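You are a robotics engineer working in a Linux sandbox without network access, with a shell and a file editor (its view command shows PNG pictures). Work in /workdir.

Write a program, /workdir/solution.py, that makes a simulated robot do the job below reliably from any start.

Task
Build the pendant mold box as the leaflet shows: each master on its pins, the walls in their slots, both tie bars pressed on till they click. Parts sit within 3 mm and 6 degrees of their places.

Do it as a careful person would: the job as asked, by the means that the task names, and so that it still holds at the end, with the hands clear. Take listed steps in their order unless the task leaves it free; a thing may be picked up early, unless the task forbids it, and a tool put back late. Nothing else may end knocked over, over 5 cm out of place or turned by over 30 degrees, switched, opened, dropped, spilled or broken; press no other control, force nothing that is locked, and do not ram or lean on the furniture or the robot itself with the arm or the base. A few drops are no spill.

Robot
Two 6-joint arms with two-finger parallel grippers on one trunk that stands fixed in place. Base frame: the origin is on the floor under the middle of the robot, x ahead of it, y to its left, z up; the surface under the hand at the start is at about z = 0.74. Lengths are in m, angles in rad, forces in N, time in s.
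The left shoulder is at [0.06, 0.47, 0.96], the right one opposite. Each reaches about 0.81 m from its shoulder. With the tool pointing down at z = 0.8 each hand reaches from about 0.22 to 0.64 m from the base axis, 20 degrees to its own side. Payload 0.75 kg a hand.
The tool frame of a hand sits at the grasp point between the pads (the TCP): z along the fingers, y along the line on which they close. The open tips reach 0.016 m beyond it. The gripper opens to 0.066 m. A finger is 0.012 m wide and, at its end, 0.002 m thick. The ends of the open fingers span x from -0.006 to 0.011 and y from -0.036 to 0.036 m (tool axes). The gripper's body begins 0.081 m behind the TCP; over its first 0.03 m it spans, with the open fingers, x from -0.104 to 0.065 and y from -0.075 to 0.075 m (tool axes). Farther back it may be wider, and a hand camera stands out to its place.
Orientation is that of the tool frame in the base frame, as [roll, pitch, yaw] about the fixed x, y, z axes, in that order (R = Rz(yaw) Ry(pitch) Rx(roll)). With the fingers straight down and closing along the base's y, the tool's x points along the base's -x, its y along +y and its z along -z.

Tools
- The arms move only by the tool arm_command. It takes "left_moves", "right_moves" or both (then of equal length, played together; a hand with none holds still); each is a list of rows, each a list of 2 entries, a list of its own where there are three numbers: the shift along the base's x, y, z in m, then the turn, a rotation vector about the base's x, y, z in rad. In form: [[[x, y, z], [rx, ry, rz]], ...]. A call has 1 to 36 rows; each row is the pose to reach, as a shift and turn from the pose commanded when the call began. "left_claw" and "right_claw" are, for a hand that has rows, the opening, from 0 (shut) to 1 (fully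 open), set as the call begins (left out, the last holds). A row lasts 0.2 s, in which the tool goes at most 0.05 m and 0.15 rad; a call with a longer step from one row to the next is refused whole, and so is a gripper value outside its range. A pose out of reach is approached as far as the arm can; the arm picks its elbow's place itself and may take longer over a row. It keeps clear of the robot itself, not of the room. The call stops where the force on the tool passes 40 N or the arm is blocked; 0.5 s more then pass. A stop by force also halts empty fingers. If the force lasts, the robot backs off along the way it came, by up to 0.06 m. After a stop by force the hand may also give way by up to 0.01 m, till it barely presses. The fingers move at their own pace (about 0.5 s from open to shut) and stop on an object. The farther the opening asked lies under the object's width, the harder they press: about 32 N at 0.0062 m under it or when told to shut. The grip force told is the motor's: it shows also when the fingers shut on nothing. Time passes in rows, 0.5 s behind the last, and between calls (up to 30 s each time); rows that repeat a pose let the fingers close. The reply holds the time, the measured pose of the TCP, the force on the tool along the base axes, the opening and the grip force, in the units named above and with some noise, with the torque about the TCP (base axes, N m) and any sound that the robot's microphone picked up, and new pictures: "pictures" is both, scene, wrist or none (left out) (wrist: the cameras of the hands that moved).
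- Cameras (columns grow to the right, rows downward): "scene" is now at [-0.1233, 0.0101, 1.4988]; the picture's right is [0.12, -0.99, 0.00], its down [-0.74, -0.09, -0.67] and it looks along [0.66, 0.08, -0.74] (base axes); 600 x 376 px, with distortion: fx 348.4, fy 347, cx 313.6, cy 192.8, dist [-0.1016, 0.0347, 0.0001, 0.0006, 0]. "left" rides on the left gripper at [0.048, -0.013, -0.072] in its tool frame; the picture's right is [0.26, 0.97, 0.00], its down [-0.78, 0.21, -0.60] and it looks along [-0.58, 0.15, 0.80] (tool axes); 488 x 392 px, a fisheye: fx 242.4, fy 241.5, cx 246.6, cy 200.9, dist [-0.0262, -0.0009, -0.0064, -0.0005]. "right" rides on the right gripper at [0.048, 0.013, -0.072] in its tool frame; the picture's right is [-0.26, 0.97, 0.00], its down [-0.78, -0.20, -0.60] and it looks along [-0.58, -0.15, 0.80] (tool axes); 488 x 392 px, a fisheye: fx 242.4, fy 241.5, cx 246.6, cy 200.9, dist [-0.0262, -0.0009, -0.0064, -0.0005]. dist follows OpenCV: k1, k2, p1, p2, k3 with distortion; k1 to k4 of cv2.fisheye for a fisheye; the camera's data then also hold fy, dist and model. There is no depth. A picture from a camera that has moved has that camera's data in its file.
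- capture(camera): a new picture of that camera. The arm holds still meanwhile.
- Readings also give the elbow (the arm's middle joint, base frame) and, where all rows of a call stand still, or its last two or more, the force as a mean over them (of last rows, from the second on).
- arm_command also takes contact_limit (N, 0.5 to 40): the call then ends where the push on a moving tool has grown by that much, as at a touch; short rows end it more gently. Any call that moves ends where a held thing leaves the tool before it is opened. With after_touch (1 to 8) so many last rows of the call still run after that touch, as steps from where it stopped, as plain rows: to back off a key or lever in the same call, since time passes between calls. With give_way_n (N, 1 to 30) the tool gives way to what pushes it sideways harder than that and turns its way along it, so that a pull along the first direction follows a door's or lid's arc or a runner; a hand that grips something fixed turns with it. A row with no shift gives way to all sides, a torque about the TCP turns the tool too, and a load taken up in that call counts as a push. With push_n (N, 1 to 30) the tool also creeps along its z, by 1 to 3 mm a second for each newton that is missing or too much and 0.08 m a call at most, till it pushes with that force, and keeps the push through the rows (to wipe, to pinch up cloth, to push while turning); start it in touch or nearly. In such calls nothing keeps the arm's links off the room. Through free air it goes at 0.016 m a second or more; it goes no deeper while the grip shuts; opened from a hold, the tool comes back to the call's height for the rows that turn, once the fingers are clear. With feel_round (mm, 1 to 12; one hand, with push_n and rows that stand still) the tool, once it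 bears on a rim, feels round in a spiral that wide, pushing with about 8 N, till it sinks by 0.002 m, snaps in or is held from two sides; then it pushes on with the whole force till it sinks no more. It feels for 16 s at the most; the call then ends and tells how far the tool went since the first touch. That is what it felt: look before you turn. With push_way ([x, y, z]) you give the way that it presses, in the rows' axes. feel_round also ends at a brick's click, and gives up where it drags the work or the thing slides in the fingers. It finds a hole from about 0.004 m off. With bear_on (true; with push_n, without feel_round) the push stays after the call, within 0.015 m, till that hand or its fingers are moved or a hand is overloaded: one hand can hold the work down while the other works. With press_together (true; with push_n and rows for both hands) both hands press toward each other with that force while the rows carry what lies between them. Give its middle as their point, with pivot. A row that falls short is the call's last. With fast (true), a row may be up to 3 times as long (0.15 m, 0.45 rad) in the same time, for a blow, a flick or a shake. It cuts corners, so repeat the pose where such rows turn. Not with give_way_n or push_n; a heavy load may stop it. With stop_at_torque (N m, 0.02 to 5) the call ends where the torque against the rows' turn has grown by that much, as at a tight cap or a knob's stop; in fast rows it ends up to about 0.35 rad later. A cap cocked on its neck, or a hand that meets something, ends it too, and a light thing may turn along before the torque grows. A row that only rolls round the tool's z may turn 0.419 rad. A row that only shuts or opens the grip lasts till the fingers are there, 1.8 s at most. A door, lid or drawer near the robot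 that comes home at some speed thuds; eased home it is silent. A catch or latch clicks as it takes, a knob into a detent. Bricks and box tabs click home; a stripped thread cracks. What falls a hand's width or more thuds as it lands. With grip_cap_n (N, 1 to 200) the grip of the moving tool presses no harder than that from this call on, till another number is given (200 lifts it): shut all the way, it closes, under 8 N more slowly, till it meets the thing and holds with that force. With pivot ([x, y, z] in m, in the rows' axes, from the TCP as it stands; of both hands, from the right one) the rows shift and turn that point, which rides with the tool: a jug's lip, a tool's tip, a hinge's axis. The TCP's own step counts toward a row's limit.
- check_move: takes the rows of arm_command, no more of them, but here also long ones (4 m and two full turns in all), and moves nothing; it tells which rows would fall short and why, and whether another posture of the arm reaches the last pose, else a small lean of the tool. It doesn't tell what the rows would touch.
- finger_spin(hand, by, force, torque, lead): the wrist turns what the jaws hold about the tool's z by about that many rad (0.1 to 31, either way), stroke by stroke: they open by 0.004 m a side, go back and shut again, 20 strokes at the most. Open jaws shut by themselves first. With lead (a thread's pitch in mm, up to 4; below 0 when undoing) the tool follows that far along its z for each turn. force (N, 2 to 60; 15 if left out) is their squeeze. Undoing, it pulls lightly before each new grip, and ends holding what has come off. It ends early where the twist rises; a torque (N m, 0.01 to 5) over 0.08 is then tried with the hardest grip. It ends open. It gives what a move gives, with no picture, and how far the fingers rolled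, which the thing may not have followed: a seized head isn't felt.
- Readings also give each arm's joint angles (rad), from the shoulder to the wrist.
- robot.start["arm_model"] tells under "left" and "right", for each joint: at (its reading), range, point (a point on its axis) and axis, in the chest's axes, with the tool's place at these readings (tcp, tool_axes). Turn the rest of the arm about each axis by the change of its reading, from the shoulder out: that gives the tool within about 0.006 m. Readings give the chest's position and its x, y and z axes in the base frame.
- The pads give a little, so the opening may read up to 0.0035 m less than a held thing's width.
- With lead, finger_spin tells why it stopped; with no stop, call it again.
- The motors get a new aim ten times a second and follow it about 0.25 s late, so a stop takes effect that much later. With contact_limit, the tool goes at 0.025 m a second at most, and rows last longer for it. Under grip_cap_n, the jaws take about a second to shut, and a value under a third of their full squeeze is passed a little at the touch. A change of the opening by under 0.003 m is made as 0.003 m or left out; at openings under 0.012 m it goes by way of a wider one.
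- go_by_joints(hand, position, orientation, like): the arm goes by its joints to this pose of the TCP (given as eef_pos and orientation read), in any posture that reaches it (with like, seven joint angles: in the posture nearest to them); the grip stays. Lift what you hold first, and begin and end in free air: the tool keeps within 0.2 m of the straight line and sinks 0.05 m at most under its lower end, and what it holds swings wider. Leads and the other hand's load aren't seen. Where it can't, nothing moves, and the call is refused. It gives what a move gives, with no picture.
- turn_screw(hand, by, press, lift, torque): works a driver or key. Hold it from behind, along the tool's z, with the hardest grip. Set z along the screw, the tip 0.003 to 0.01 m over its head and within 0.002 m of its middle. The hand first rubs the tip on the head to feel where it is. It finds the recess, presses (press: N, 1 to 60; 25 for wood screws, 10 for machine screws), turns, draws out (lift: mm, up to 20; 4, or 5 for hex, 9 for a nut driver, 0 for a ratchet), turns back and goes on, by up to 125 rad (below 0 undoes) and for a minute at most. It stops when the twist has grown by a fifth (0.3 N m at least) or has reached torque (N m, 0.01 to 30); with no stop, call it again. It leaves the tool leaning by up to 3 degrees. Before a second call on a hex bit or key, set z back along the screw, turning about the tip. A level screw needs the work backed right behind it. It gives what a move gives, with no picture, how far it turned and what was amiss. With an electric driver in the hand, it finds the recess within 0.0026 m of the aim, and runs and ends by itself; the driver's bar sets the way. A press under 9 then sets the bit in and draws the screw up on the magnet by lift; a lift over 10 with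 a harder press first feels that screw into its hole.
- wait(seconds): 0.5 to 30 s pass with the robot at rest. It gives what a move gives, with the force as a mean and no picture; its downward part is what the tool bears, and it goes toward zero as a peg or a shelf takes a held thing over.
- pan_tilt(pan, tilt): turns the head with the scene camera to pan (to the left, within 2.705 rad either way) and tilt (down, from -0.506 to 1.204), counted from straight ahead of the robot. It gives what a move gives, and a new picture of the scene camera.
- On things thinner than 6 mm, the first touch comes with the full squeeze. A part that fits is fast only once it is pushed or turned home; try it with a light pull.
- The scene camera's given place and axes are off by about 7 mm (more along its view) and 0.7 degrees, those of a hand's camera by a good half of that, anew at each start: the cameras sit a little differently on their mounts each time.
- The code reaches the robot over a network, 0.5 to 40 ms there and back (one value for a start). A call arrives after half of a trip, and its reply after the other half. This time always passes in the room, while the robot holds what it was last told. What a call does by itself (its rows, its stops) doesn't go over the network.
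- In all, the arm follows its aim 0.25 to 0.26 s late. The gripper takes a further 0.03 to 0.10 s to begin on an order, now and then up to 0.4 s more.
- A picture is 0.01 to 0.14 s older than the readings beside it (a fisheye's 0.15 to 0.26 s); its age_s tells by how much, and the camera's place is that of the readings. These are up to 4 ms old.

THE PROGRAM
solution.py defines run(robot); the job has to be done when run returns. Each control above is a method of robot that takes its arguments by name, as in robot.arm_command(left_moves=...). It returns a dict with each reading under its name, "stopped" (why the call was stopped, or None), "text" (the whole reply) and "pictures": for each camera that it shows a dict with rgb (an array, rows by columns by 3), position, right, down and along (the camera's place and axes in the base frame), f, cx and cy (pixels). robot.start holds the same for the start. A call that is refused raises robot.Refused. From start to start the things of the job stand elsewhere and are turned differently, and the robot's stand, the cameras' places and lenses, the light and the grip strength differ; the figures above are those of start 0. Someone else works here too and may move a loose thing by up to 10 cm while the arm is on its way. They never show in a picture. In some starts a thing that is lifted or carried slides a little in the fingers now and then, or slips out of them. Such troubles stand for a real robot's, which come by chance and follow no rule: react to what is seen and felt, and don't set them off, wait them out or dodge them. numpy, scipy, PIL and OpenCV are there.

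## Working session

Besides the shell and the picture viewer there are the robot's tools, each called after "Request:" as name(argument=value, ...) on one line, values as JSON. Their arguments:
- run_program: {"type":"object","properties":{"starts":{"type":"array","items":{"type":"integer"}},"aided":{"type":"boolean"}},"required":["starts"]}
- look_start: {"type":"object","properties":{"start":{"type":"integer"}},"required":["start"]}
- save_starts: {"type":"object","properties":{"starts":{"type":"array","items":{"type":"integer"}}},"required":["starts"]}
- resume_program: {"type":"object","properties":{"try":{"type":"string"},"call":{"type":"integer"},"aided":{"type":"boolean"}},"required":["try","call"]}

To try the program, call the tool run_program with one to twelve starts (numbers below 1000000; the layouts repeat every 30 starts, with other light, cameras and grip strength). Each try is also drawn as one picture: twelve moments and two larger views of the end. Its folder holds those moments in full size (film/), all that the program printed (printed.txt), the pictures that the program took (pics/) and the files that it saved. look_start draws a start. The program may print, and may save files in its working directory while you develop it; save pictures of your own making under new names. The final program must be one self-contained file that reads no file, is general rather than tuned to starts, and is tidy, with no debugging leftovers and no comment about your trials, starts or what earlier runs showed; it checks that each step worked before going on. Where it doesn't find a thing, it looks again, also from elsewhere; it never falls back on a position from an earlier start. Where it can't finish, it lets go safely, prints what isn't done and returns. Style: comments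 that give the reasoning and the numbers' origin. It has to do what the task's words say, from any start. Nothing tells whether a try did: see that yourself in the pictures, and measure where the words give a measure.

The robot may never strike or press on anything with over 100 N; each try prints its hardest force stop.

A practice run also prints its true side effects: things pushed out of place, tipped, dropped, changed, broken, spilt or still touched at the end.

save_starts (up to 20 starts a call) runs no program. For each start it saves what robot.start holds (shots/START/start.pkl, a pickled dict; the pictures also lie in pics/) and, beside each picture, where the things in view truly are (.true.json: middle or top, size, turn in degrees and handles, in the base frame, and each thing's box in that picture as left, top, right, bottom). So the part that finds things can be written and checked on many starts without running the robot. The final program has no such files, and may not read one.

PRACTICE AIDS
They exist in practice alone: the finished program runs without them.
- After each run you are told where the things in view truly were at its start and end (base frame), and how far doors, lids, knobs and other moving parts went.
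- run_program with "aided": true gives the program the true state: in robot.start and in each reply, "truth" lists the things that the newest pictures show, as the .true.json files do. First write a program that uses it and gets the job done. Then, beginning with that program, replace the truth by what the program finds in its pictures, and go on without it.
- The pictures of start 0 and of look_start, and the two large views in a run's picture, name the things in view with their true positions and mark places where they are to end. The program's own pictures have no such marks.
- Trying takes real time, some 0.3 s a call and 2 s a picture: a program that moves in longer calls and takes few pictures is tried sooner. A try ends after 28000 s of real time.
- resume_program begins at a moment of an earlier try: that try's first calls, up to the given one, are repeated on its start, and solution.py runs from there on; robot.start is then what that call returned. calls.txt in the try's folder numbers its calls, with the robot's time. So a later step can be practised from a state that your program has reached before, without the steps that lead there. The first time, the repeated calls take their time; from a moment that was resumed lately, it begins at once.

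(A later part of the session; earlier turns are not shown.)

```bash
cd /workdir && ls && wc -l src/*.py && cat build.sh && cat src/0_head.py src/1_models.py src/1b_parts.py
```

```text
build.sh
dev
lay.py
pics
runs
shots
sol.py
solution.py
src
start0
v
  118 src/0_head.py
  124 src/1_models.py
  145 src/1b_parts.py
  250 src/2_vision.py
  188 src/3_arm.py
  220 src/4_map.py
  306 src/5_plan.py
  281 src/6_job.py
 1632 total
#!/bin/sh
cd /workdir; cat src/[0-9]*.py > sol.py; cat sol.py "$@" > solution.py
"""Builds the pendant mold box: four masters, two long walls, two short walls, two tie bars.

The arms' readings are off by millimetres and degrees while the fits leave half a
millimetre, so every part is set by sight: a hand camera sees the held part and the
base in one picture, edge models give both poses, and the arm closes the difference.
Lengths are in metres, angles in radians; a pose is a 4 x 4 matrix.
"""
import itertools

import cv2
import numpy as np
from scipy import fft
from scipy.ndimage import gaussian_filter1d
from scipy.spatial import ConvexHull
from scipy.spatial.transform import Rotation

MM = 1e-3
DEG = np.pi / 180
TABLE = 0.74
HANDS = ("left", "right")


class Trouble(Exception):
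    """A step did not work out; the caller looks again and retries."""


# ---------------------------------------------------------------- poses

def pose(rot=None, pos=(0, 0, 0)):
    T = np.eye(4)
    if rot is not None:
        T[:3, :3] = rot
    T[:3, 3] = pos
    return T


def shift(x=0.0, y=0.0, z=0.0):
    return pose(pos=(x, y, z))


def turn(axis, angle):
    """Rotation about the x, y or z axis (0, 1, 2)."""
    T = np.eye(4)
    i, j = (axis + 1) % 3, (axis + 2) % 3
    T[i, i] = T[j, j] = np.cos(angle)
    T[j, i] = np.sin(angle)
    T[i, j] = -T[j, i]
    return T


def flat(x, y, z, yaw):
    return shift(x, y, z) @ turn(2, yaw)


def inv(T):
    return pose(T[:3, :3].T, -T[:3, :3].T @ T[:3, 3])


def apply(T, points):
    return np.asarray(points) @ T[:3, :3].T + T[:3, 3]


def from_vector(v):
    return pose(Rotation.from_rotvec(v[3:]).as_matrix(), v[:3])


def to_vector(T):
    return np.r_[T[:3, 3], Rotation.from_matrix(T[:3, :3]).as_rotvec()]


def change(A, B):
    """Shift and turn from pose A to pose B, along the outer frame's axes."""
    return np.r_[B[:3, 3] - A[:3, 3], to_vector(B @ inv(A))[3:]]


def nudged(T, v):
    return pose(from_vector(v)[:3, :3] @ T[:3, :3], T[:3, 3] + v[:3])


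def yaw_of(T):
    return np.arctan2(T[1, 0], T[0, 0])


def wrap(angle):
    return (angle + np.pi) % (2 * np.pi) - np.pi


def norm(v):
    return np.linalg.norm(v, axis=-1)


def unit(v):
    return v / (norm(v)[..., None] + 1e-12)


def spread(mm, deg):
    """Information matrix of a pose known to so many mm and degrees along each axis."""
    sigma = np.r_[np.broadcast_to(mm, 3) * MM, np.broadcast_to(deg, 3) * DEG]
    return np.diag(sigma ** -2.0)


def grid(*axes):
    return np.stack(np.meshgrid(*axes, indexing="ij"), -1).reshape(-1, len(axes))


def span(half, step):
    n = int(round(half / step))
    return np.arange(-n, n + 1) * step


DOWN = turn(1, np.pi)  # fingers straight down, closing along y


def hand_pose(x, y, z, heading, pitch=0.0, roll=0.0):
    """Fingers down; the hand camera looks toward the heading, and a negative pitch swings the fingers that way."""
    return flat(x, y, z, heading) @ DOWN @ turn(1, pitch) @ turn(0, roll)


# ---------------------------------------------------------------- shapes

UP = np.array([0.0, 0.0, 1.0])
ANY, DARK, LINE = 0, 1, 2  # kinds of edge: any change of colour, darker inside, a bright drawn line


class Edges:
    """Points on a model's edges, each with its direction, outward direction, kind and weight.

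    A point shows only from the side that its face looks to.
    """

    def __init__(self, point, along, out, face=UP, kind=ANY, weight=1.0):
        self.point = np.asarray(point, float)
        self.along, self.out, self.face = (np.broadcast_to(v, self.point.shape) for v in (along, out, face))
        self.kind, self.weight = (np.broadcast_to(v, len(self.point)) for v in (kind, weight))

    def fields(self):
        return self.point, self.along, self.out, self.face, self.kind, self.weight

    def __len__(self):
        return len(self.point)

    def __getitem__(self, which):
        return Edges(*(v[which] for v in self.fields()))

    def moved(self, T):
        turned = (v @ T[:3, :3].T for v in (self.along, self.out, self.face))
        return Edges(apply(T, self.point), *turned, self.kind, self.weight)


def join(edges):
    return Edges(*(np.concatenate(v) for v in zip(*(e.fields() for e in edges))))


def segment(a, b, out, face=UP, kind=ANY, weight=1.0, step=1.5 * MM, skip=1.0 * MM):
    """A straight edge, without its very ends."""
    a, b = np.asarray(a, float), np.asarray(b, float)
    length = norm(b - a)
    t = np.linspace(skip, length - skip, max(2, int(length / step)))
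    return Edges(a + t[:, None] * unit(b - a), unit(b - a), out, face, kind, weight)


def contour(outline, z, kind=ANY, weight=1.0, step=1.2 * MM, foot=False):
    """A closed level curve (counter-clockwise), without its corners; a foot shows only from outside."""
    ring = np.vstack([outline, outline[:1]])
    arc = np.r_[0, np.cumsum(norm(np.diff(ring, axis=0)))]
    t = np.linspace(0, arc[-1], max(12, int(arc[-1] / step)), endpoint=False)

    def at(s):
        return np.stack([np.interp(s % arc[-1], arc, ring[:, k]) for k in (0, 1)] + [np.full(len(s), z)], 1)

    ahead, behind = unit(at(t + 0.7 * MM) - at(t)), unit(at(t) - at(t - 0.7 * MM))
    along = unit(ahead + behind)
    out = np.cross(along, UP)
    return Edges(at(t), along, out, out if foot else UP, kind, weight)[(ahead * behind).sum(1) > 0.85]


def circle(x, y, radius, n=48):
    t = np.linspace(0, 2 * np.pi, n, endpoint=False)
    return np.c_[x + radius * np.cos(t), y + radius * np.sin(t)]


def rectangle(half_x, half_y):
    return np.array([[-1, -1], [1, -1], [1, 1], [-1, 1]]) * [half_x, half_y]


def grown(outline, by, pixel=0.05 * MM):
    """The outline moved outward by so much."""
    half = int((np.abs(outline).max() + 3 * MM) / pixel)
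    image = np.ones((2 * half, 2 * half), np.uint8)
    cv2.fillPoly(image, [np.round((outline / pixel + half) * 16).astype(np.int32)], 0, shift=4)
    near = cv2.distanceTransform(image, cv2.DIST_L2, cv2.DIST_MASK_PRECISE) <= by / pixel
    ring = cv2.findContours(near.astype(np.uint8), cv2.RETR_EXTERNAL, cv2.CHAIN_APPROX_NONE)[0][0][::-1, 0]
    return (gaussian_filter1d(ring.astype(float), 4, axis=0, mode="wrap")[::4] - half) * pixel


class Solid:
    """The convex hull of some points."""

    def __init__(self, points):
        self.points = np.asarray(points, float)
        self.planes = np.unique(ConvexHull(self.points).equations.round(6), axis=0)

    def distance(self, X):
        """Signed distance of points from the surface (too small off the corners)."""
        return (X @ self.planes[:, :3].T + self.planes[:, 3]).max(-1)

    def hides(self, eye, X, margin):
        """Which of the points lie behind the solid, grown by margin."""
        outside = self.planes[:, :3] @ eye + self.planes[:, 3] - margin
        closing = (eye - X) @ self.planes[:, :3].T
        t = outside / np.where(np.abs(closing) < 1e-9, 1e-9, closing)
        enter, leave = np.where(closing >= 0, t, 0).max(1), np.where(closing < 0, t, 1).min(1)
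        return enter < np.minimum(leave, 1)


def prism(outline, bottom, top):
    outline = cv2.approxPolyDP(cv2.convexHull(np.float32(outline)), 0.3 * MM, True)[:, 0]
    return Solid(np.vstack([np.c_[outline, np.full(len(outline), z)] for z in (bottom, top)]))


def heart_outline():
    """The usual heart curve, 38 mm wide, tip toward -y."""
    t = np.linspace(2 * np.pi, 0, 120, endpoint=False)
    y = 13 * np.cos(t) - 5 * np.cos(2 * t) - 2 * np.cos(3 * t) - np.cos(4 * t)
    return np.c_[16 * np.sin(t) ** 3, y - (y.max() + y.min()) / 2] * 38 / 32 * MM


def flower_outline(hub=10.0, petal=7.9):
    """Six round petals, two of them on the x axis."""
    t = np.linspace(0, 2 * np.pi, 120, endpoint=False)
    a = (t + np.pi / 6) % (np.pi / 3) - np.pi / 6
    r = hub * np.cos(a) + np.sqrt(petal ** 2 - (hub * np.sin(a)) ** 2)
    return np.c_[r * np.cos(t), r * np.sin(t)] * MM


def teardrop_outline(radius=14.5, length=40.0):
    """A circle and its tangents to the tip, which points toward +y."""
    a = np.arccos(radius / (length - radius))
    t = np.linspace(np.pi / 2 + a, 2.5 * np.pi - a, 60)
    return np.vstack([np.c_[radius * np.cos(t), radius * np.sin(t) + radius - length / 2], [0, length / 2]]) * MM


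# ---------------------------------------------------------------- the things of the job
# Outer sizes are the parts' own; the finer measures come from close pictures. Each model has its
# origin under its middle; the base has it on top of its plate.

PLATE = 16 * MM
POST_TOP, PEG_TOP, PIN_TOP = 44.3 * MM, 56 * MM, 7 * MM
CORNERS = ((1, 1), (-1, 1), (-1, -1), (1, -1))


class Model:
    """What a kind of thing looks like: edges to fit, convex solids, hue (degrees) and like-looking turns.

    Its origin rests at the height `rest`; the finder goes by its edges that lie `level` above that.
    """

    def __init__(self, name, outline, height, edges, hue=None, turns=1, rest=TABLE, level=None, solids=None):
        self.name, self.outline, self.height, self.edges, self.hue = name, outline, height, edges, hue
        self.turns = np.arange(turns) * 2 * np.pi / turns
        self.rest, self.level = rest, height if level is None else level
        self.solids = solids or [prism(outline, 0, height)]
        self.radius = norm(outline).max()


def pierced(name, outline, height, holes, bore, hue, turns):
    """A flat part with two holes, which are its clearest marks."""
    edges = [contour(outline, height), contour(outline, 0, weight=0.3, foot=True)]
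    edges += [contour(circle(x * MM, y * MM, bore / 2), height, DARK, 1.5, 0.8 * MM) for x, y in holes]
    model = Model(name, outline, height, join(edges), hue, turns)
    model.holes = np.array(holes) * MM
    return model


def uprights(half_x, half_y, bottom, top, weight):
    """The four upright edges of a box; each shows if one of its faces does."""
    return join([segment((sx * half_x, sy * half_y, bottom), (sx * half_x, sy * half_y, top), unit(np.array(
        [sx, sy, 0.0])), face, weight=weight, step=3 * MM) for sx, sy in CORNERS for face in ((sx, 0, 0), (0, sy, 0))])


def wall(name, length):
    """Its short ends have more points for their length: they alone tell where it is lengthwise."""
    x, y, height = length / 2, 2.5 * MM, 45 * MM
    edges = [uprights(x, y, 0, height, 1.0)]
    for s in (1, -1):
        edges += [segment((-x, s * y, height), (x, s * y, height), (0, s, 0), step=3 * MM),
                  segment((-x, s * y, 0), (x, s * y, 0), (0, s, 0), (0, s, 0), weight=0.5, step=4 * MM),
                  segment((s * x, -y, height), (s * x, y, height), (s, 0, 0), weight=1.5, step=0.6 * MM)]
    return Model(name, rectangle(x, y), height, join(edges), 203, 2)


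def leaflet_model(half=0.21, back=0.145, height=0.265, depth=0.193):
    """A board that leans back on a prop; its origin is the middle of its foot."""
    corners = np.array([(-half, 0, 0), (half, 0, 0), (half, back, height), (-half, back, height)])
    face = unit(np.array([0, -height, back]))
    edges = [segment(a, b, np.cross(unit(b - a), face), face, step=8 * MM)
             for a, b in zip(corners, np.roll(corners, -1, 0))]
    wedge = Solid(np.vstack([corners, corners[:2] + (0, depth, 0)]))
    return Model("leaflet", rectangle(half, depth / 2) + (0, depth / 2), height, join(edges), level=0, solids=[wedge])


HEART = pierced("heart master", heart_outline(), 11 * MM, [(-8, 7.1), (8, 7.1)], 4 * MM, 350, 1)
FLOWER = pierced("flower master", flower_outline(), 11 * MM, [(-11, 0), (11, 0)], 4 * MM, 50, 2)
TEARDROP = pierced("teardrop master", teardrop_outline(), 11 * MM, [(0, 8.1), (0, -11)], 4 * MM, 278, 1)
DISC = pierced("disc master", circle(0, 0, 17 * MM), 11 * MM, [(0, -7), (0, 7)], 4 * MM, 143, 2)
BAR = pierced("tie bar", rectangle(68 * MM, 11 * MM), 14 * MM, [(-58, 0), (58, 0)], 8 * MM, 30, 2)
LONG_WALL, SHORT_WALL = wall("long wall", 142 * MM), wall("short wall", 102 * MM)
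MASTERS, WALLS = (FLOWER, HEART, DISC, TEARDROP), (LONG_WALL, SHORT_WALL)
LEAFLET = leaflet_model()
# Wood on wood shows badly, so the rack is seen by the walls that stand in it.
RACK = Model("rack", rectangle(40 * MM, 95 * MM), 19 * MM, HEART.edges[:0], level=53 * MM)
RACK_SEATS = [(model, shift(0, y * MM, 8 * MM)) for model, y in zip(WALLS * 2, (-75, -25, 25, 75))]
# The robot's own platform overhangs the table's near edge.
PLATFORM_EDGE, PLATFORM_TOP = 0.175, 0.833
PLATFORM = (prism(rectangle(0.3, 0.6), TABLE, PLATFORM_TOP), shift(x=PLATFORM_EDGE - 0.3))

# The places on the base, in the leaflet's order.
PLACES = [(model, flat(x * MM, y * MM, z * MM, yaw * DEG)) for model, x, y, z, yaw in (
    (FLOWER, 33, 24, 0, 0), (HEART, -33, 23, 0, 0), (DISC, 33, -24, 0, 0), (TEARDROP, -33, -23, 0, 0),
    (LONG_WALL, 0, 55, 0, 0), (LONG_WALL, 0, -55, 0, 0), (SHORT_WALL, 75, 0, 0, 90), (SHORT_WALL, -75, 0, 0, 90),
    (BAR, 78, 0, 45, 90), (BAR, -78, 0, 45, 90))]
POSTS = [shift(sx * 75 * MM, sy * 55 * MM) for sx, sy in CORNERS]


def base_model():
    """A dark plate with the masters' outlines drawn on it, and four slotted posts with a peg each."""
    edges = [contour(grown(model.outline, 1.3 * MM), 0, LINE).moved(place) for model, place in PLACES[:4]]
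    edges.append(contour(rectangle(94.3 * MM, 74.3 * MM), 0, step=2.5 * MM))
    a, b = 9.45 * MM, 3.2 * MM  # a post's top and its slots, as the bevels make them look
    top = np.array([(a, a), (-a, a), (-a, b), (-b, b), (-b, -b), (-a, -b), (-a, -a), (-b, -a), (-b, -b), (b, -b),
                    (b, -a), (a, -a)])
    solids = [prism(rectangle(95 * MM, 75 * MM), -PLATE, 0)]
    for post, (sx, sy) in zip(POSTS, CORNERS):
        edges.append(contour((top * (sx, sy))[::sx * sy], POST_TOP, weight=0.5).moved(post))
        edges.append(uprights(10 * MM, 10 * MM, 3 * MM, POST_TOP, 0.25).moved(post))
        solids.append(prism(rectangle(10 * MM, 10 * MM) + post[:2, 3], 0, POST_TOP))
        solids.append(prism(circle(sx * 78 * MM, sy * 58 * MM, 4 * MM, 8), POST_TOP, PEG_TOP))
    return Model("base", rectangle(95 * MM, 75 * MM), PEG_TOP, join(edges), rest=TABLE + PLATE, level=0,
                 solids=solids)


BASE = base_model()


# ---------------------------------------------------------------- the hand

TIP = 16 * MM  # the fingertips lie so far beyond the TCP
PAD_X = 2 * MM  # the middle of the tips along the tool's x


def nominal_mount(hand):
    """The hand camera in the tool frame, as the data sheet has it."""
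    s = 1 if hand == "left" else -1
    along, right = unit(np.array([-0.5763, s * 0.153, 0.8028])), np.array([s * 0.2568, 0.9664, 0])
    down = unit(np.cross(along, right))
    return pose(np.c_[np.cross(down, along), down, along], [0.048, -s * 0.013, -0.0723])


def finger_edges(gap):
    """Outline edges of the open fingers (mm, y outward from the tip), measured by stereo over their travel."""
    t = np.linspace(50, -50, 14) * DEG
    arc = np.c_[15.7 + 10.1 * np.cos(t), np.full(14, 26.5), -49.5 + 10.1 * np.sin(t)] * MM
    one = join([Edges(arc, np.c_[-np.sin(t), 0 * t, np.cos(t)], (0, 1, 0), kind=DARK)] + [
        segment(np.array(a) * MM, np.array(b) * MM, out, kind=DARK, step=2 * MM, skip=2 * MM) for a, b, out in (
            ((7, 0, 16.1), (-2.8, 0, 16.1), (0, -1, 0)), ((-4.5, 0.45, 11.3), (-24.7, 6.05, -44.6), (0, -1, 0)),
            ((7.5, 3.3, 13.5), (15.7, 20.8, -27.2), (1, 0, 0)))]).moved(shift(y=gap / 2))
    return join([one, one.moved(MIRROR)])


def finger_solids():
    """Convex pieces of the finger on the +y side, when shut: blade, bump and carrier."""
    blade = [(7, 0, 16), (-3, 0, 16), (7, 2.3, 16), (-3, 2.3, 16), (18, 5, -38), (18, 25.4, -38),
             (-29, 7, -57), (-20, 26.5, -57), (18, 7, -57), (18, 26.5, -57)]
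    bump = [(x, y, z) for x, z in circle(15.7, -49.5, 10.1, 12) for y in (5.5, 26.5)]
    carrier = [(x, y, z) for x in (-34, 18) for y in (6, 30) for z in (-57, -72)]
    return [Solid(np.array(points) * MM) for points in (blade, bump, carrier)]


FINGER = finger_solids()
MIRROR = np.diag([1.0, -1, 1, 1])


def fingers(T, gap):
    """Both fingers of a tool at T, as (solid, pose) pairs."""
    return [(solid, T @ side @ shift(y=gap / 2)) for side in (np.eye(4), MIRROR) for solid in FINGER]
```

```bash
cd /workdir && cat src/3_arm.py
```

```text
# ---------------------------------------------------------------- arm kinematics and motion
# Link sizes are those of robot.start["arm_model"]: the upper arm goes 0.3 m up and 0.06 m ahead,
# the forearm is 0.3 m long, and the TCP lies 0.2 m from the wrist.

SHOULDER = {"left": np.array([0.06, 0.47, 0.96]), "right": np.array([0.06, -0.47, 0.96])}
UPPER, CRANK, FORE, WRIST = np.hypot(0.3, 0.06), np.arctan2(0.06, 0.3), 0.3, 0.2
OPENING = 0.066


def forward(hand, q):
    return (shift(*SHOULDER[hand]) @ turn(2, q[0]) @ turn(1, q[1]) @ shift(0.06, 0, 0.3) @ turn(1, q[2])
            @ shift(z=FORE) @ turn(2, q[3]) @ turn(1, q[4]) @ turn(2, q[5]) @ shift(z=WRIST))


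def inverse(hand, T):
    """Joint angles (elbow up) for one pose or an array of them; beyond reach the elbow comes out straight."""
    R = T[..., :3, :3]
    w = T[..., :3, 3] - WRIST * R[..., 2] - SHOULDER[hand]
    bend = np.arccos(np.clip((norm(w) ** 2 - UPPER ** 2 - FORE ** 2) / (2 * UPPER * FORE), -1, 1))
    swing = np.arctan2(w[..., 1], w[..., 0])
    slope = np.arctan2(norm(w[..., :2]), w[..., 2]) + np.arctan2(UPPER * np.sin(bend), FORE + UPPER * np.cos(bend))
    y = np.stack([-np.sin(swing), np.cos(swing), 0 * swing], -1)
    z = np.stack([np.cos(swing) * np.sin(slope), np.sin(swing) * np.sin(slope), np.cos(slope)], -1)
    W = np.stack([np.cross(y, z), y, z], -2) @ R
    return np.stack([swing, slope - bend - CRANK, bend + CRANK, np.arctan2(W[..., 1, 2], W[..., 0, 2]),
                     np.arccos(np.clip(W[..., 2, 2], -1, 1)), np.arctan2(W[..., 2, 1], -W[..., 2, 0])], -1)


def jacobian(hand, q):
    return np.array([change(forward(hand, q), forward(hand, q + 1e-5 * v)) * 1e5 for v in np.eye(6)]).T


def slack(q):
    """How far (rad) a posture stays from the stretched arm and from the joints' ends."""
    return np.min([q[..., 2] - 0.42, 2 * (1.22 - q[..., 1]), 2.98 - np.abs(q[..., 5]), q[..., 4] - 0.3,
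                   2.15 - q[..., 4], 1.5 - np.abs(q[..., 3])], axis=0)


class Head:
    """The scene camera; its offset is a small move in its own frame."""

    name, held = "scene", None

    def __init__(self, offset, slots):
        self.offset, self.slots, self.pose = offset, slots, np.eye(4)

    def camera(self):
        return self.pose @ from_vector(self.offset)


class Arm:
    """Moves one arm to true poses, in spite of its soft joints.

    A joint comes to rest short of its command by its friction band, and the whole arm sags. Bands
    and sag are learnt from every free move and added to the next command. A move ends with the
    command in the middle of the bands, where the joints neither creep nor push.
    """

    # Joint steps below these (0.25 mm at the tool) are left out: the motors don't follow them.
    LEAST = np.array([0.5, 0.5, 0.7, 1.2, 1.2, 2.0]) * 1e-3
    STIFFNESS = np.array([86, 400, 340, 20, 60, 20])  # N m / rad
    SCATTER = np.array([1.0, 1.0, 1.5, 4, 4, 3]) * 1e-3  # of one arrival, in m and rad

    def __init__(self, robot, name, offset, slots):
        self.robot, self.name = robot, name
        self.offset, self.slots = offset, slots  # true less read joint angles; the Map keeps them up to date
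        self.mount, self.glances = nominal_mount(name), []
        self.held, self.q, self.travel, self.heard, self.failures = None, None, 0.0, "", []
        self.sag, self.band = np.zeros(6), np.array([4.2, 10.5, 5.8, 2, 3, 5.4]) * 1e-3
        self.doubt = np.diag(np.r_[[6] * 3, [15] * 3, 0.3 * self.band / 1e-3] * 1e-3) ** 2
        self.read(robot.start)
        self.command = pose(DOWN[:3, :3], self.aim(self.q)[:3, 3])  # the hands start out pointing down

    def read(self, reply):
        R = Rotation.from_euler("xyz", reply[self.name + "_orientation"]).as_matrix()
        self.reading = pose(R, reply[self.name + "_eef_pos"])
        q = inverse(self.name, self.reading)
        self.travel += 0 if self.q is None else norm(q - self.q)
        self.q, self.gap = q, reply[self.name + "_finger_gap"]
        self.force = np.array(reply[self.name + "_wrist_force"])

    def tool(self):
        return forward(self.name, self.q + self.offset)

    def camera(self):
        return self.tool() @ self.mount

    def calibrate(self, data):
        """Finds how the camera sits on the hand from the open fingers; a mean of pictures blurs the rest away."""
        self.glances.append(data["rgb"].astype(np.float32))
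        picture, nominal = Picture(dict(data, rgb=np.mean(self.glances, 0))), nominal_mount(self.name)
        edges = finger_edges(self.gap).moved(inv(nominal))
        edges = edges[picture.free(picture.project(edges.point))]
        trials = grid(span(6 * MM, MM), span(6 * MM, MM), span(15 * MM, 1.5 * MM), [0])
        start = flat(*trials[search_edges(picture, np.eye(4), edges[::2], trials).argmax()])
        fit = fit_edges(picture, start, lambda T: edges, spread([2.2, 2.2, 4.6], 0.4), prior_pose=np.eye(4))
        if fit.share > 0.5:
            self.mount = nominal @ inv(fit.T)

    def aim(self, q):
        """The command that holds these joint readings against gravity."""
        weight = np.array([0, 0.028 * norm(forward(self.name, q)[:2, 3] - SHOULDER[self.name][:2]),
                           0.04 * np.sin(q[1] + q[2]) - 0.03, 0, 0, 0])
        return nudged(forward(self.name, q - weight), -self.sag)

    def send(self, commands, **options):
        """Plays commanded poses, a call for each 30; tells whether they all ran."""
        for first in range(0, len(commands), 30):
            part = commands[first:first + 30]
            rows = [change(self.command, T).reshape(2, 3).tolist() for T in part]
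            reply = self.robot.arm_command(**{self.name + "_moves": rows}, **options)
            self.read(reply)
            self.heard += reply["text"]
            if reply["stopped"] or "as far as the arm can" in reply["text"]:
                self.command = self.reading  # the robot has done the same
                self.doubt[:6, :6] += np.diag(3 * self.SCATTER) ** 2
                return False
            self.command = part[-1]
        return True

    def path(self, start, end, step):
        """Joint angles on the way, slow at both ends.

        The wrist goes straight, so it stays within reach, and the hand turns about the upright the
        way round that its last joint allows, so that what it holds stays level.
        """
        A, B = (forward(self.name, q) @ shift(z=-WRIST) for q in (start, end))
        yaw = end[0] - start[0] - end[5] + start[5]
        rest = change(A, pose((turn(2, -yaw) @ B)[:3, :3], B[:3, 3]))
        count = int(np.ceil(1.25 * max(norm(rest[:3]) / step, abs(yaw + rest[5]) / 0.1, norm(rest[3:]) / 0.07, 0.1)))
        t = np.arange(1, count + 1) / count
        wrists = [nudged(nudged(A, s * rest), np.r_[0, 0, 0, 0, 0, s * yaw]) for s in t - np.sin(2 * np.pi * t) / 25]
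        return list(inverse(self.name, np.array(wrists) @ shift(z=WRIST)))

    def follow(self, targets, step=0.03, free=True, start=None, **options):
        """Goes through true tool poses. With free, nothing is touched and the arrival teaches the friction."""
        ends = [inverse(self.name, T) for T in targets]
        if slack(np.array(ends)).min() < -0.06:
            raise Trouble("a pose is out of the %s arm's reach" % self.name)
        start = self.q if start is None else inverse(self.name, start) - self.offset
        ends = [q - self.offset for q in ends]
        mark, way, commands = start, np.zeros(6), []
        for q in sum((self.path(a, b, step) for a, b in zip([start] + ends, ends)), []):
            moved = np.abs(q - mark) > self.LEAST
            way, mark = np.where(moved, np.sign(q - mark), way), np.where(moved, q, mark)
            commands.append(self.aim(q + self.band * way))
        done = self.send(commands + [commands[-1]] * 2 + [self.aim(ends[-1])] * free, **options)
        self.doubt[:6, :6] += np.diag(2 * self.SCATTER) ** 2 * min(norm(ends[-1] - start) + 0.02, 1)
        if done and free:
            self.learn(ends[-1], way)
        return done

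    def learn(self, q, way):
        """One Kalman step on the sag and the bands, from how the arrival missed."""
        wanted, J = forward(self.name, q), jacobian(self.name, q)
        H, idle = np.c_[np.eye(6), -J * way], J * self.band * (way == 0)
        gain = self.doubt @ H.T @ np.linalg.inv(H @ self.doubt @ H.T + np.diag(self.SCATTER ** 2) + idle @ idle.T)
        step = gain @ change(wanted, self.reading)
        self.sag, self.band = self.sag + step[:6], np.clip(self.band + step[6:], 0, 0.03)
        self.doubt -= gain @ H @ self.doubt

    def miss(self, target):
        """Distance from a pose, with turns counted at 50 mm."""
        error = change(self.tool(), target)
        return np.hypot(norm(error[:3]), 0.05 * norm(error[3:]))

    def move(self, *targets, step=0.03, within=4 * MM, **options):
        """A free move, touched up till it ends close enough."""
        for _ in range(4):
            if not self.follow(targets, step, **options):
                raise Trouble("the %s arm was stopped on its way" % self.name)
            if self.miss(targets[-1]) < within:
                break
            targets = targets[-1:]

    def press(self, force):
        """Pushes straight down from where it stands. A command straight below would push sideways as well."""
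        lead = -force * jacobian(self.name, self.q)[2] / self.STIFFNESS
        lead += self.band * np.clip(lead / self.band.clip(1e-4), -1, 1)
        self.send([self.aim(self.q + s * lead) for s in (0.6, 0.8, 1, 1, 1)])

    def claw(self, gap):
        return {self.name + "_claw": float(np.clip(gap / OPENING, 0, 1))}

    def grip(self, gap):
        self.send([self.command] * 4, **self.claw(gap))
```

```bash
cd /workdir && cat src/6_job.py
```

```text
# ---------------------------------------------------------------- the job

# Wrist views of the table for the left hand, mirrored for the right: x, y, z, heading and pitch in degrees.
# The first two take in all that the hands reach; the others look past the fingers and behind things.
LOOKOUTS = ((0.29, 0.17, 0.98, 0, 0), (0.46, 0.19, 0.98, 0, -10), (0.36, 0.06, 0.96, -40, 0),
            (0.5, 0.3, 0.97, 15, -10), (0.24, 0.33, 0.98, -50, 0), (0.24, 0.05, 0.98, -60, 0))
EMPTY = 0.7 * MM  # shut on nothing the fingers read 0, on a wall at least 1.5 mm


def entry_height(model):
    """How far above its place a part first meets the pins, posts or pegs."""
    return PIN_TOP if model in MASTERS else POST_TOP if model in WALLS else PEG_TOP - 45 * MM


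class Job:
    def __init__(self, robot):
        self.robot, self.world, self.planner = robot, Map(robot), None
        self.arms = (self.world.left, self.world.right)
        self.drags = 0
        self.placed = {}  # index of a place -> the part in it

    def todo(self):
        return [k for k in range(len(PLACES)) if k not in self.placed]

    # ------------------------------------------------------------ getting about and looking

    def park(self, arm):
        """Out of the other hand's way and of the head's view."""
        target = hand_pose(0.3, np.sign(SHOULDER[arm.name][1]) * 0.44, 1.04, 0)
        if arm.miss(target) > 0.04:
            arm.move(*self.route(arm, target), within=0.03)

    def route(self, arm, target):
        return self.planner.route(arm, target) if self.planner else [target]

    def travel(self, arm, target, **options):
        self.park(self.arms[arm is self.world.left])
        arm.move(*self.route(arm, target), **options)

    def survey(self):
        """Looks over the table till every thing has been found."""
        world = self.world
        if any(thing.model.hue is None for thing in world.missing()):
            for arm in self.arms:
                self.park(arm)
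            for pan in (0, 0.25, -0.25):
                self.robot.pan_tilt(pan=pan, tilt=0.87)
                world.look(world.head, 0)
                if all(thing.model.hue is not None for thing in world.missing()):
                    break
        for first in range(0, len(LOOKOUTS), 2):
            for arm, side in zip(self.arms, (1, -1)):
                for x, y, z, heading, pitch in LOOKOUTS[first:first + 2]:
                    if not world.missing() and (first or self.planner):
                        return
                    self.travel(arm, hand_pose(x, side * y, z, side * heading * DEG, pitch * DEG), within=0.03,
                                **({} if arm.held else arm.claw(OPENING)))
                    world.look(arm, 0.45)

    def see(self, arm, *things):
        """Looks, and insists on these things being in the picture."""
        view = self.world.look(arm)
        for thing in things:
            if thing not in view.seen:
                raise Trouble("the %s was not where it was expected" % thing.model.name)
        return view

    # ------------------------------------------------------------ taking and setting down

    def grasp(self, plan, play=PLAY):
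        """Comes down on a thing by sight and shuts the fingers on it."""
        world, arm, part = self.world, plan.arm, plan.part
        planned, whole = world.pose(part), part.carrier or part

        def tool():
            moved = change(planned, world.pose(part))
            if not whole.known or norm(moved[:3]) > 15 * MM or norm(moved[3:]) > 12 * DEG:
                raise Trouble("the %s has been moved" % part.model.name)
            return world.pose(part) @ plan.grasp

        self.travel(arm, raised(backed(tool())), **arm.claw(plan.width + 2 * play))
        world.look(arm)
        above = backed(tool())
        arm.failures.append(tool())
        arm.move(above, step=0.02, within=3 * MM)
        self.see(arm, whole)
        arm.move(tool(), step=0.012, within=2 * MM)
        arm.grip(0)
        if abs(arm.gap + 1.5 * MM - plan.width) > 4 * MM or arm.gap < EMPTY:
            arm.grip(plan.width + 2 * play)
            raise Trouble("the fingers missed the %s" % part.model.name)
        arm.failures.pop()

    def pick(self, plan):
        arm, part = plan.arm, plan.part
        self.grasp(plan)
        # Out of a slot it has to go straight up; off the table it goes back the way the hand came.
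        way = [] if part.carrier else [backed(arm.tool())]
        arm.held, part.carrier, part.seat = part, arm, inv(plan.grasp)
        arm.move(*way, raised(way[0] if way else arm.tool()), step=0.015, within=0.02)
        self.see(arm, part)

    def let_go(self, arm, play):
        """Opens just enough to clear the thing, with no strain on it, and lifts off."""
        arm.follow([arm.tool()], free=False)
        arm.held = None
        arm.grip(arm.gap + 2 * MM + play)
        arm.move(backed(arm.tool()), step=0.012, within=0.02)

    def set_down(self, arm, tool):
        """Puts the held part on the table, with the hand at about this pose."""
        world, part = self.world, arm.held
        self.travel(arm, raised(backed(tool)))
        world.look(arm)
        tool = shift(z=TABLE - apply(tool @ part.seat, part.model.solids[0].points)[:, 2].min()) @ tool
        arm.move(backed(tool), shift(z=5 * MM) @ tool, step=0.015)
        arm.follow([shift(z=-2 * MM) @ tool], step=0.004, free=False)
        world.put(part, world.pose(part), 3, 5)
        world.anchor(arm, part)
        self.let_go(arm, 2 * PLAY)
        self.see(arm, part)

    def drag(self, plan, poses):
        """Pulls the base along by a post."""
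        world, arm = self.world, plan.arm
        self.grasp(plan, 12 * MM)
        grasp = inv(poses[0]) @ arm.tool()
        arm.follow(list(poses[::-2][::-1] @ grasp), step=0.012, free=False)
        world.put(world.base, arm.tool() @ inv(plan.grasp), 8, 7)
        world.anchor(arm, world.base)
        self.let_go(arm, 20 * MM)
        arm.move(raised(arm.tool()), within=0.02)
        self.see(arm, world.base)

    # ------------------------------------------------------------ putting parts in

    def insert(self, arm, carrier, seat, entry):
        """Sets the held part into its seat on the base or the rack, and presses it home."""
        world, part = self.world, arm.held
        witnesses = [part] + [carrier] * (carrier is world.base)

        def tool_at(height):
            return shift(z=height) @ world.pose(carrier) @ seat @ inv(part.seat)

        def height():
            return world.pose(part)[2, 3] - (world.pose(carrier) @ seat)[2, 3]

        planned = tool_at(0)
        self.travel(arm, raised(planned))
        self.see(arm, *witnesses)
        for _ in range(3):
            for lift in (12, 4, 4, 4):
                if norm(change(planned, tool_at(0))[:3]) > 15 * MM:
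                    raise Trouble("the %s or its place has moved" % part.model.name)
                arm.move(tool_at(entry + lift * MM), step=0.015, within=0.4 * lift * MM)
                self.see(arm, *witnesses)
                if arm.miss(tool_at(entry + 4 * MM)) < 2.5 * MM:
                    break
            trace("hover", arm, carrier, seat)
            arm.follow([tool_at(entry + 2 * MM), tool_at(entry - 6 * MM)], step=0.003, free=False)
            trace("down", arm, carrier, seat)
            if height() > entry - 3.5 * MM:  # it stands on the rim
                arm.send([arm.command] * 2, push_n=8, feel_round=4, push_way=[0, 0, -1])
                trace("felt", arm, carrier, seat)
            if height() < entry - 3.5 * MM:
                arm.follow([shift(z=-height() - 2 * MM) @ arm.tool()], step=0.006, free=False)
                if self.press_home(arm, height, carrier, seat):
                    part.carrier, part.seat = carrier, seat
                    return self.let_go(arm, PLAY)
            arm.follow([shift(z=entry + 6 * MM - height()) @ arm.tool()], step=0.006, free=False)
        arm.failures.append(planned)
        raise Trouble("the %s did not go in" % part.model.name)

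    def press_home(self, arm, height, carrier, seat):
        if arm.held.model is not BAR:
            arm.press(6)
            trace("seated", arm, carrier, seat)
            return height() < 2.5 * MM
        for force in (10, 15, 20, 25, 30, 35):
            arm.press(force)
            trace("press%d" % force, arm, carrier, seat)
            if "snap" in arm.heard or "click" in arm.heard:
                return True
        return False

    def build_in(self, arm, k, seat):
        world, part = self.world, arm.held
        arm.heard = ""
        self.insert(arm, world.base, seat, entry_height(part.model))
        self.placed[k] = part
        if world.sits(self.see(arm, world.base), part) is False:
            print("does not sit", part.model.name)

    # ------------------------------------------------------------ deciding what comes next

    def bring_base_near(self):
        plan, poses, in_the_way = self.planner.drag(self.todo())
        if plan.merit < -20:
            raise Trouble("there is no room to pull the base within reach")
        if not in_the_way:
            self.drags += 1
            return self.drag(plan, poses)
        part, margin = in_the_way[0], prism(rectangle(0.115, 0.095), -PLATE, 0)
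        keep_out = [(BASE.solids[0], T) for T in poses[::2]] + [(solid, plan.goal) for solid in BASE.solids + [margin]]
        self.pass_on(self.planner.relay(part, next(T for model, T in PLACES if model is part.model), plan.goal, keep_out))

    def pass_on(self, plan):
        if plan.merit < -20:
            raise Trouble("no hand can take the %s" % plan.part.model.name)
        self.pick(plan)
        self.set_down(plan.arm, plan.goal @ plan.grasp)

    def deliver(self, arm):
        """Goes on with a part that is still in the hand after a setback: to its place, or back for a new grip."""
        world, model, todo = self.world, arm.held.model, self.todo()
        if model is PLACES[todo[0]][0]:
            options = [(k, seat) for k in todo if PLACES[k][0] is model for seat in ways_round(*PLACES[k])]
            merit, best = self.planner.onward(arm, world.pose(world.base) @ [seat for _, seat in options], BASE.rest)
            if merit > -0.5:
                return self.build_in(arm, *options[best])
        if model in WALLS:
            seats = [seat for kind, slot in RACK_SEATS for seat in ways_round(kind, slot) if kind is model and all(
                norm(slot[:3, 3] - other.seat[:3, 3]) > 0.01 for other in world.load(world.rack))]
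            _, best = self.planner.onward(arm, world.pose(world.rack) @ seats, TABLE + RACK.height)
            return self.insert(arm, world.rack, seats[best], RACK.height - seats[best][2, 3])
        spots = self.planner.spots(model, Space(world.solids()))
        self.set_down(arm, spots[self.planner.onward(arm, spots, TABLE)[1]] @ inv(arm.held.seat))

    def recover(self):
        """After a setback: finds out what the hands hold, and lifts them clear."""
        for arm in self.arms:
            lost = arm.held is not None and arm.gap < EMPTY
            if lost:
                arm.held.known, arm.held.carrier, arm.held = False, None, None
                self.robot.wait(seconds=2)  # till it has come to rest
            if arm.tool()[2, 3] < raised(arm.tool())[2, 3] - 0.01:
                arm.follow([raised(arm.tool())], step=0.012)
            if lost:
                arm.grip(OPENING)
                self.world.look(arm)

    def step(self):
        world, planner, todo = self.world, self.planner, self.todo()
        if world.missing():
            self.survey()
        if world.missing():
            raise RuntimeError("missing " + str([t.model.name for t in world.missing()]))
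        for arm in self.arms:
            if arm.held:
                return self.deliver(arm)
        if planner.overreach(world.pose(world.base)[None], todo)[0] > 4 * MM * self.drags:
            return self.bring_base_near()
        model = PLACES[todo[0]][0]
        parts = [part for part in world.things if part.model is model and part not in self.placed.values()]
        plans = {k: best_of(planner.direct(arm, part, PLACES[k][1]) for part in parts for arm in self.arms)
                 for k in todo if PLACES[k][0] is model}
        # Of two like places, the harder wall goes first, while there is a choice; of the bars, the easier.
        k = (min if model in WALLS else max)(plans, key=lambda k: plans[k].merit)
        if plans[k].merit > (-20 if model in WALLS else 1.5):
            self.pick(plans[k])
            self.build_in(plans[k].arm, k, plans[k].goal)
        elif model in WALLS:
            self.bring_base_near()
        else:
            self.pass_on(best_of(planner.relay(part, PLACES[k][1]) for part in parts))


def run(robot):
    job = Job(robot)
    job.survey()
    job.planner = Planner(job.world)
    troubles = 0
    for _ in range(40):
        if job.todo() and troubles < 8:
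            try:
                job.step()
            except Trouble:
                troubles += 1
                job.recover()
    for arm in job.arms:
        job.park(arm)
```

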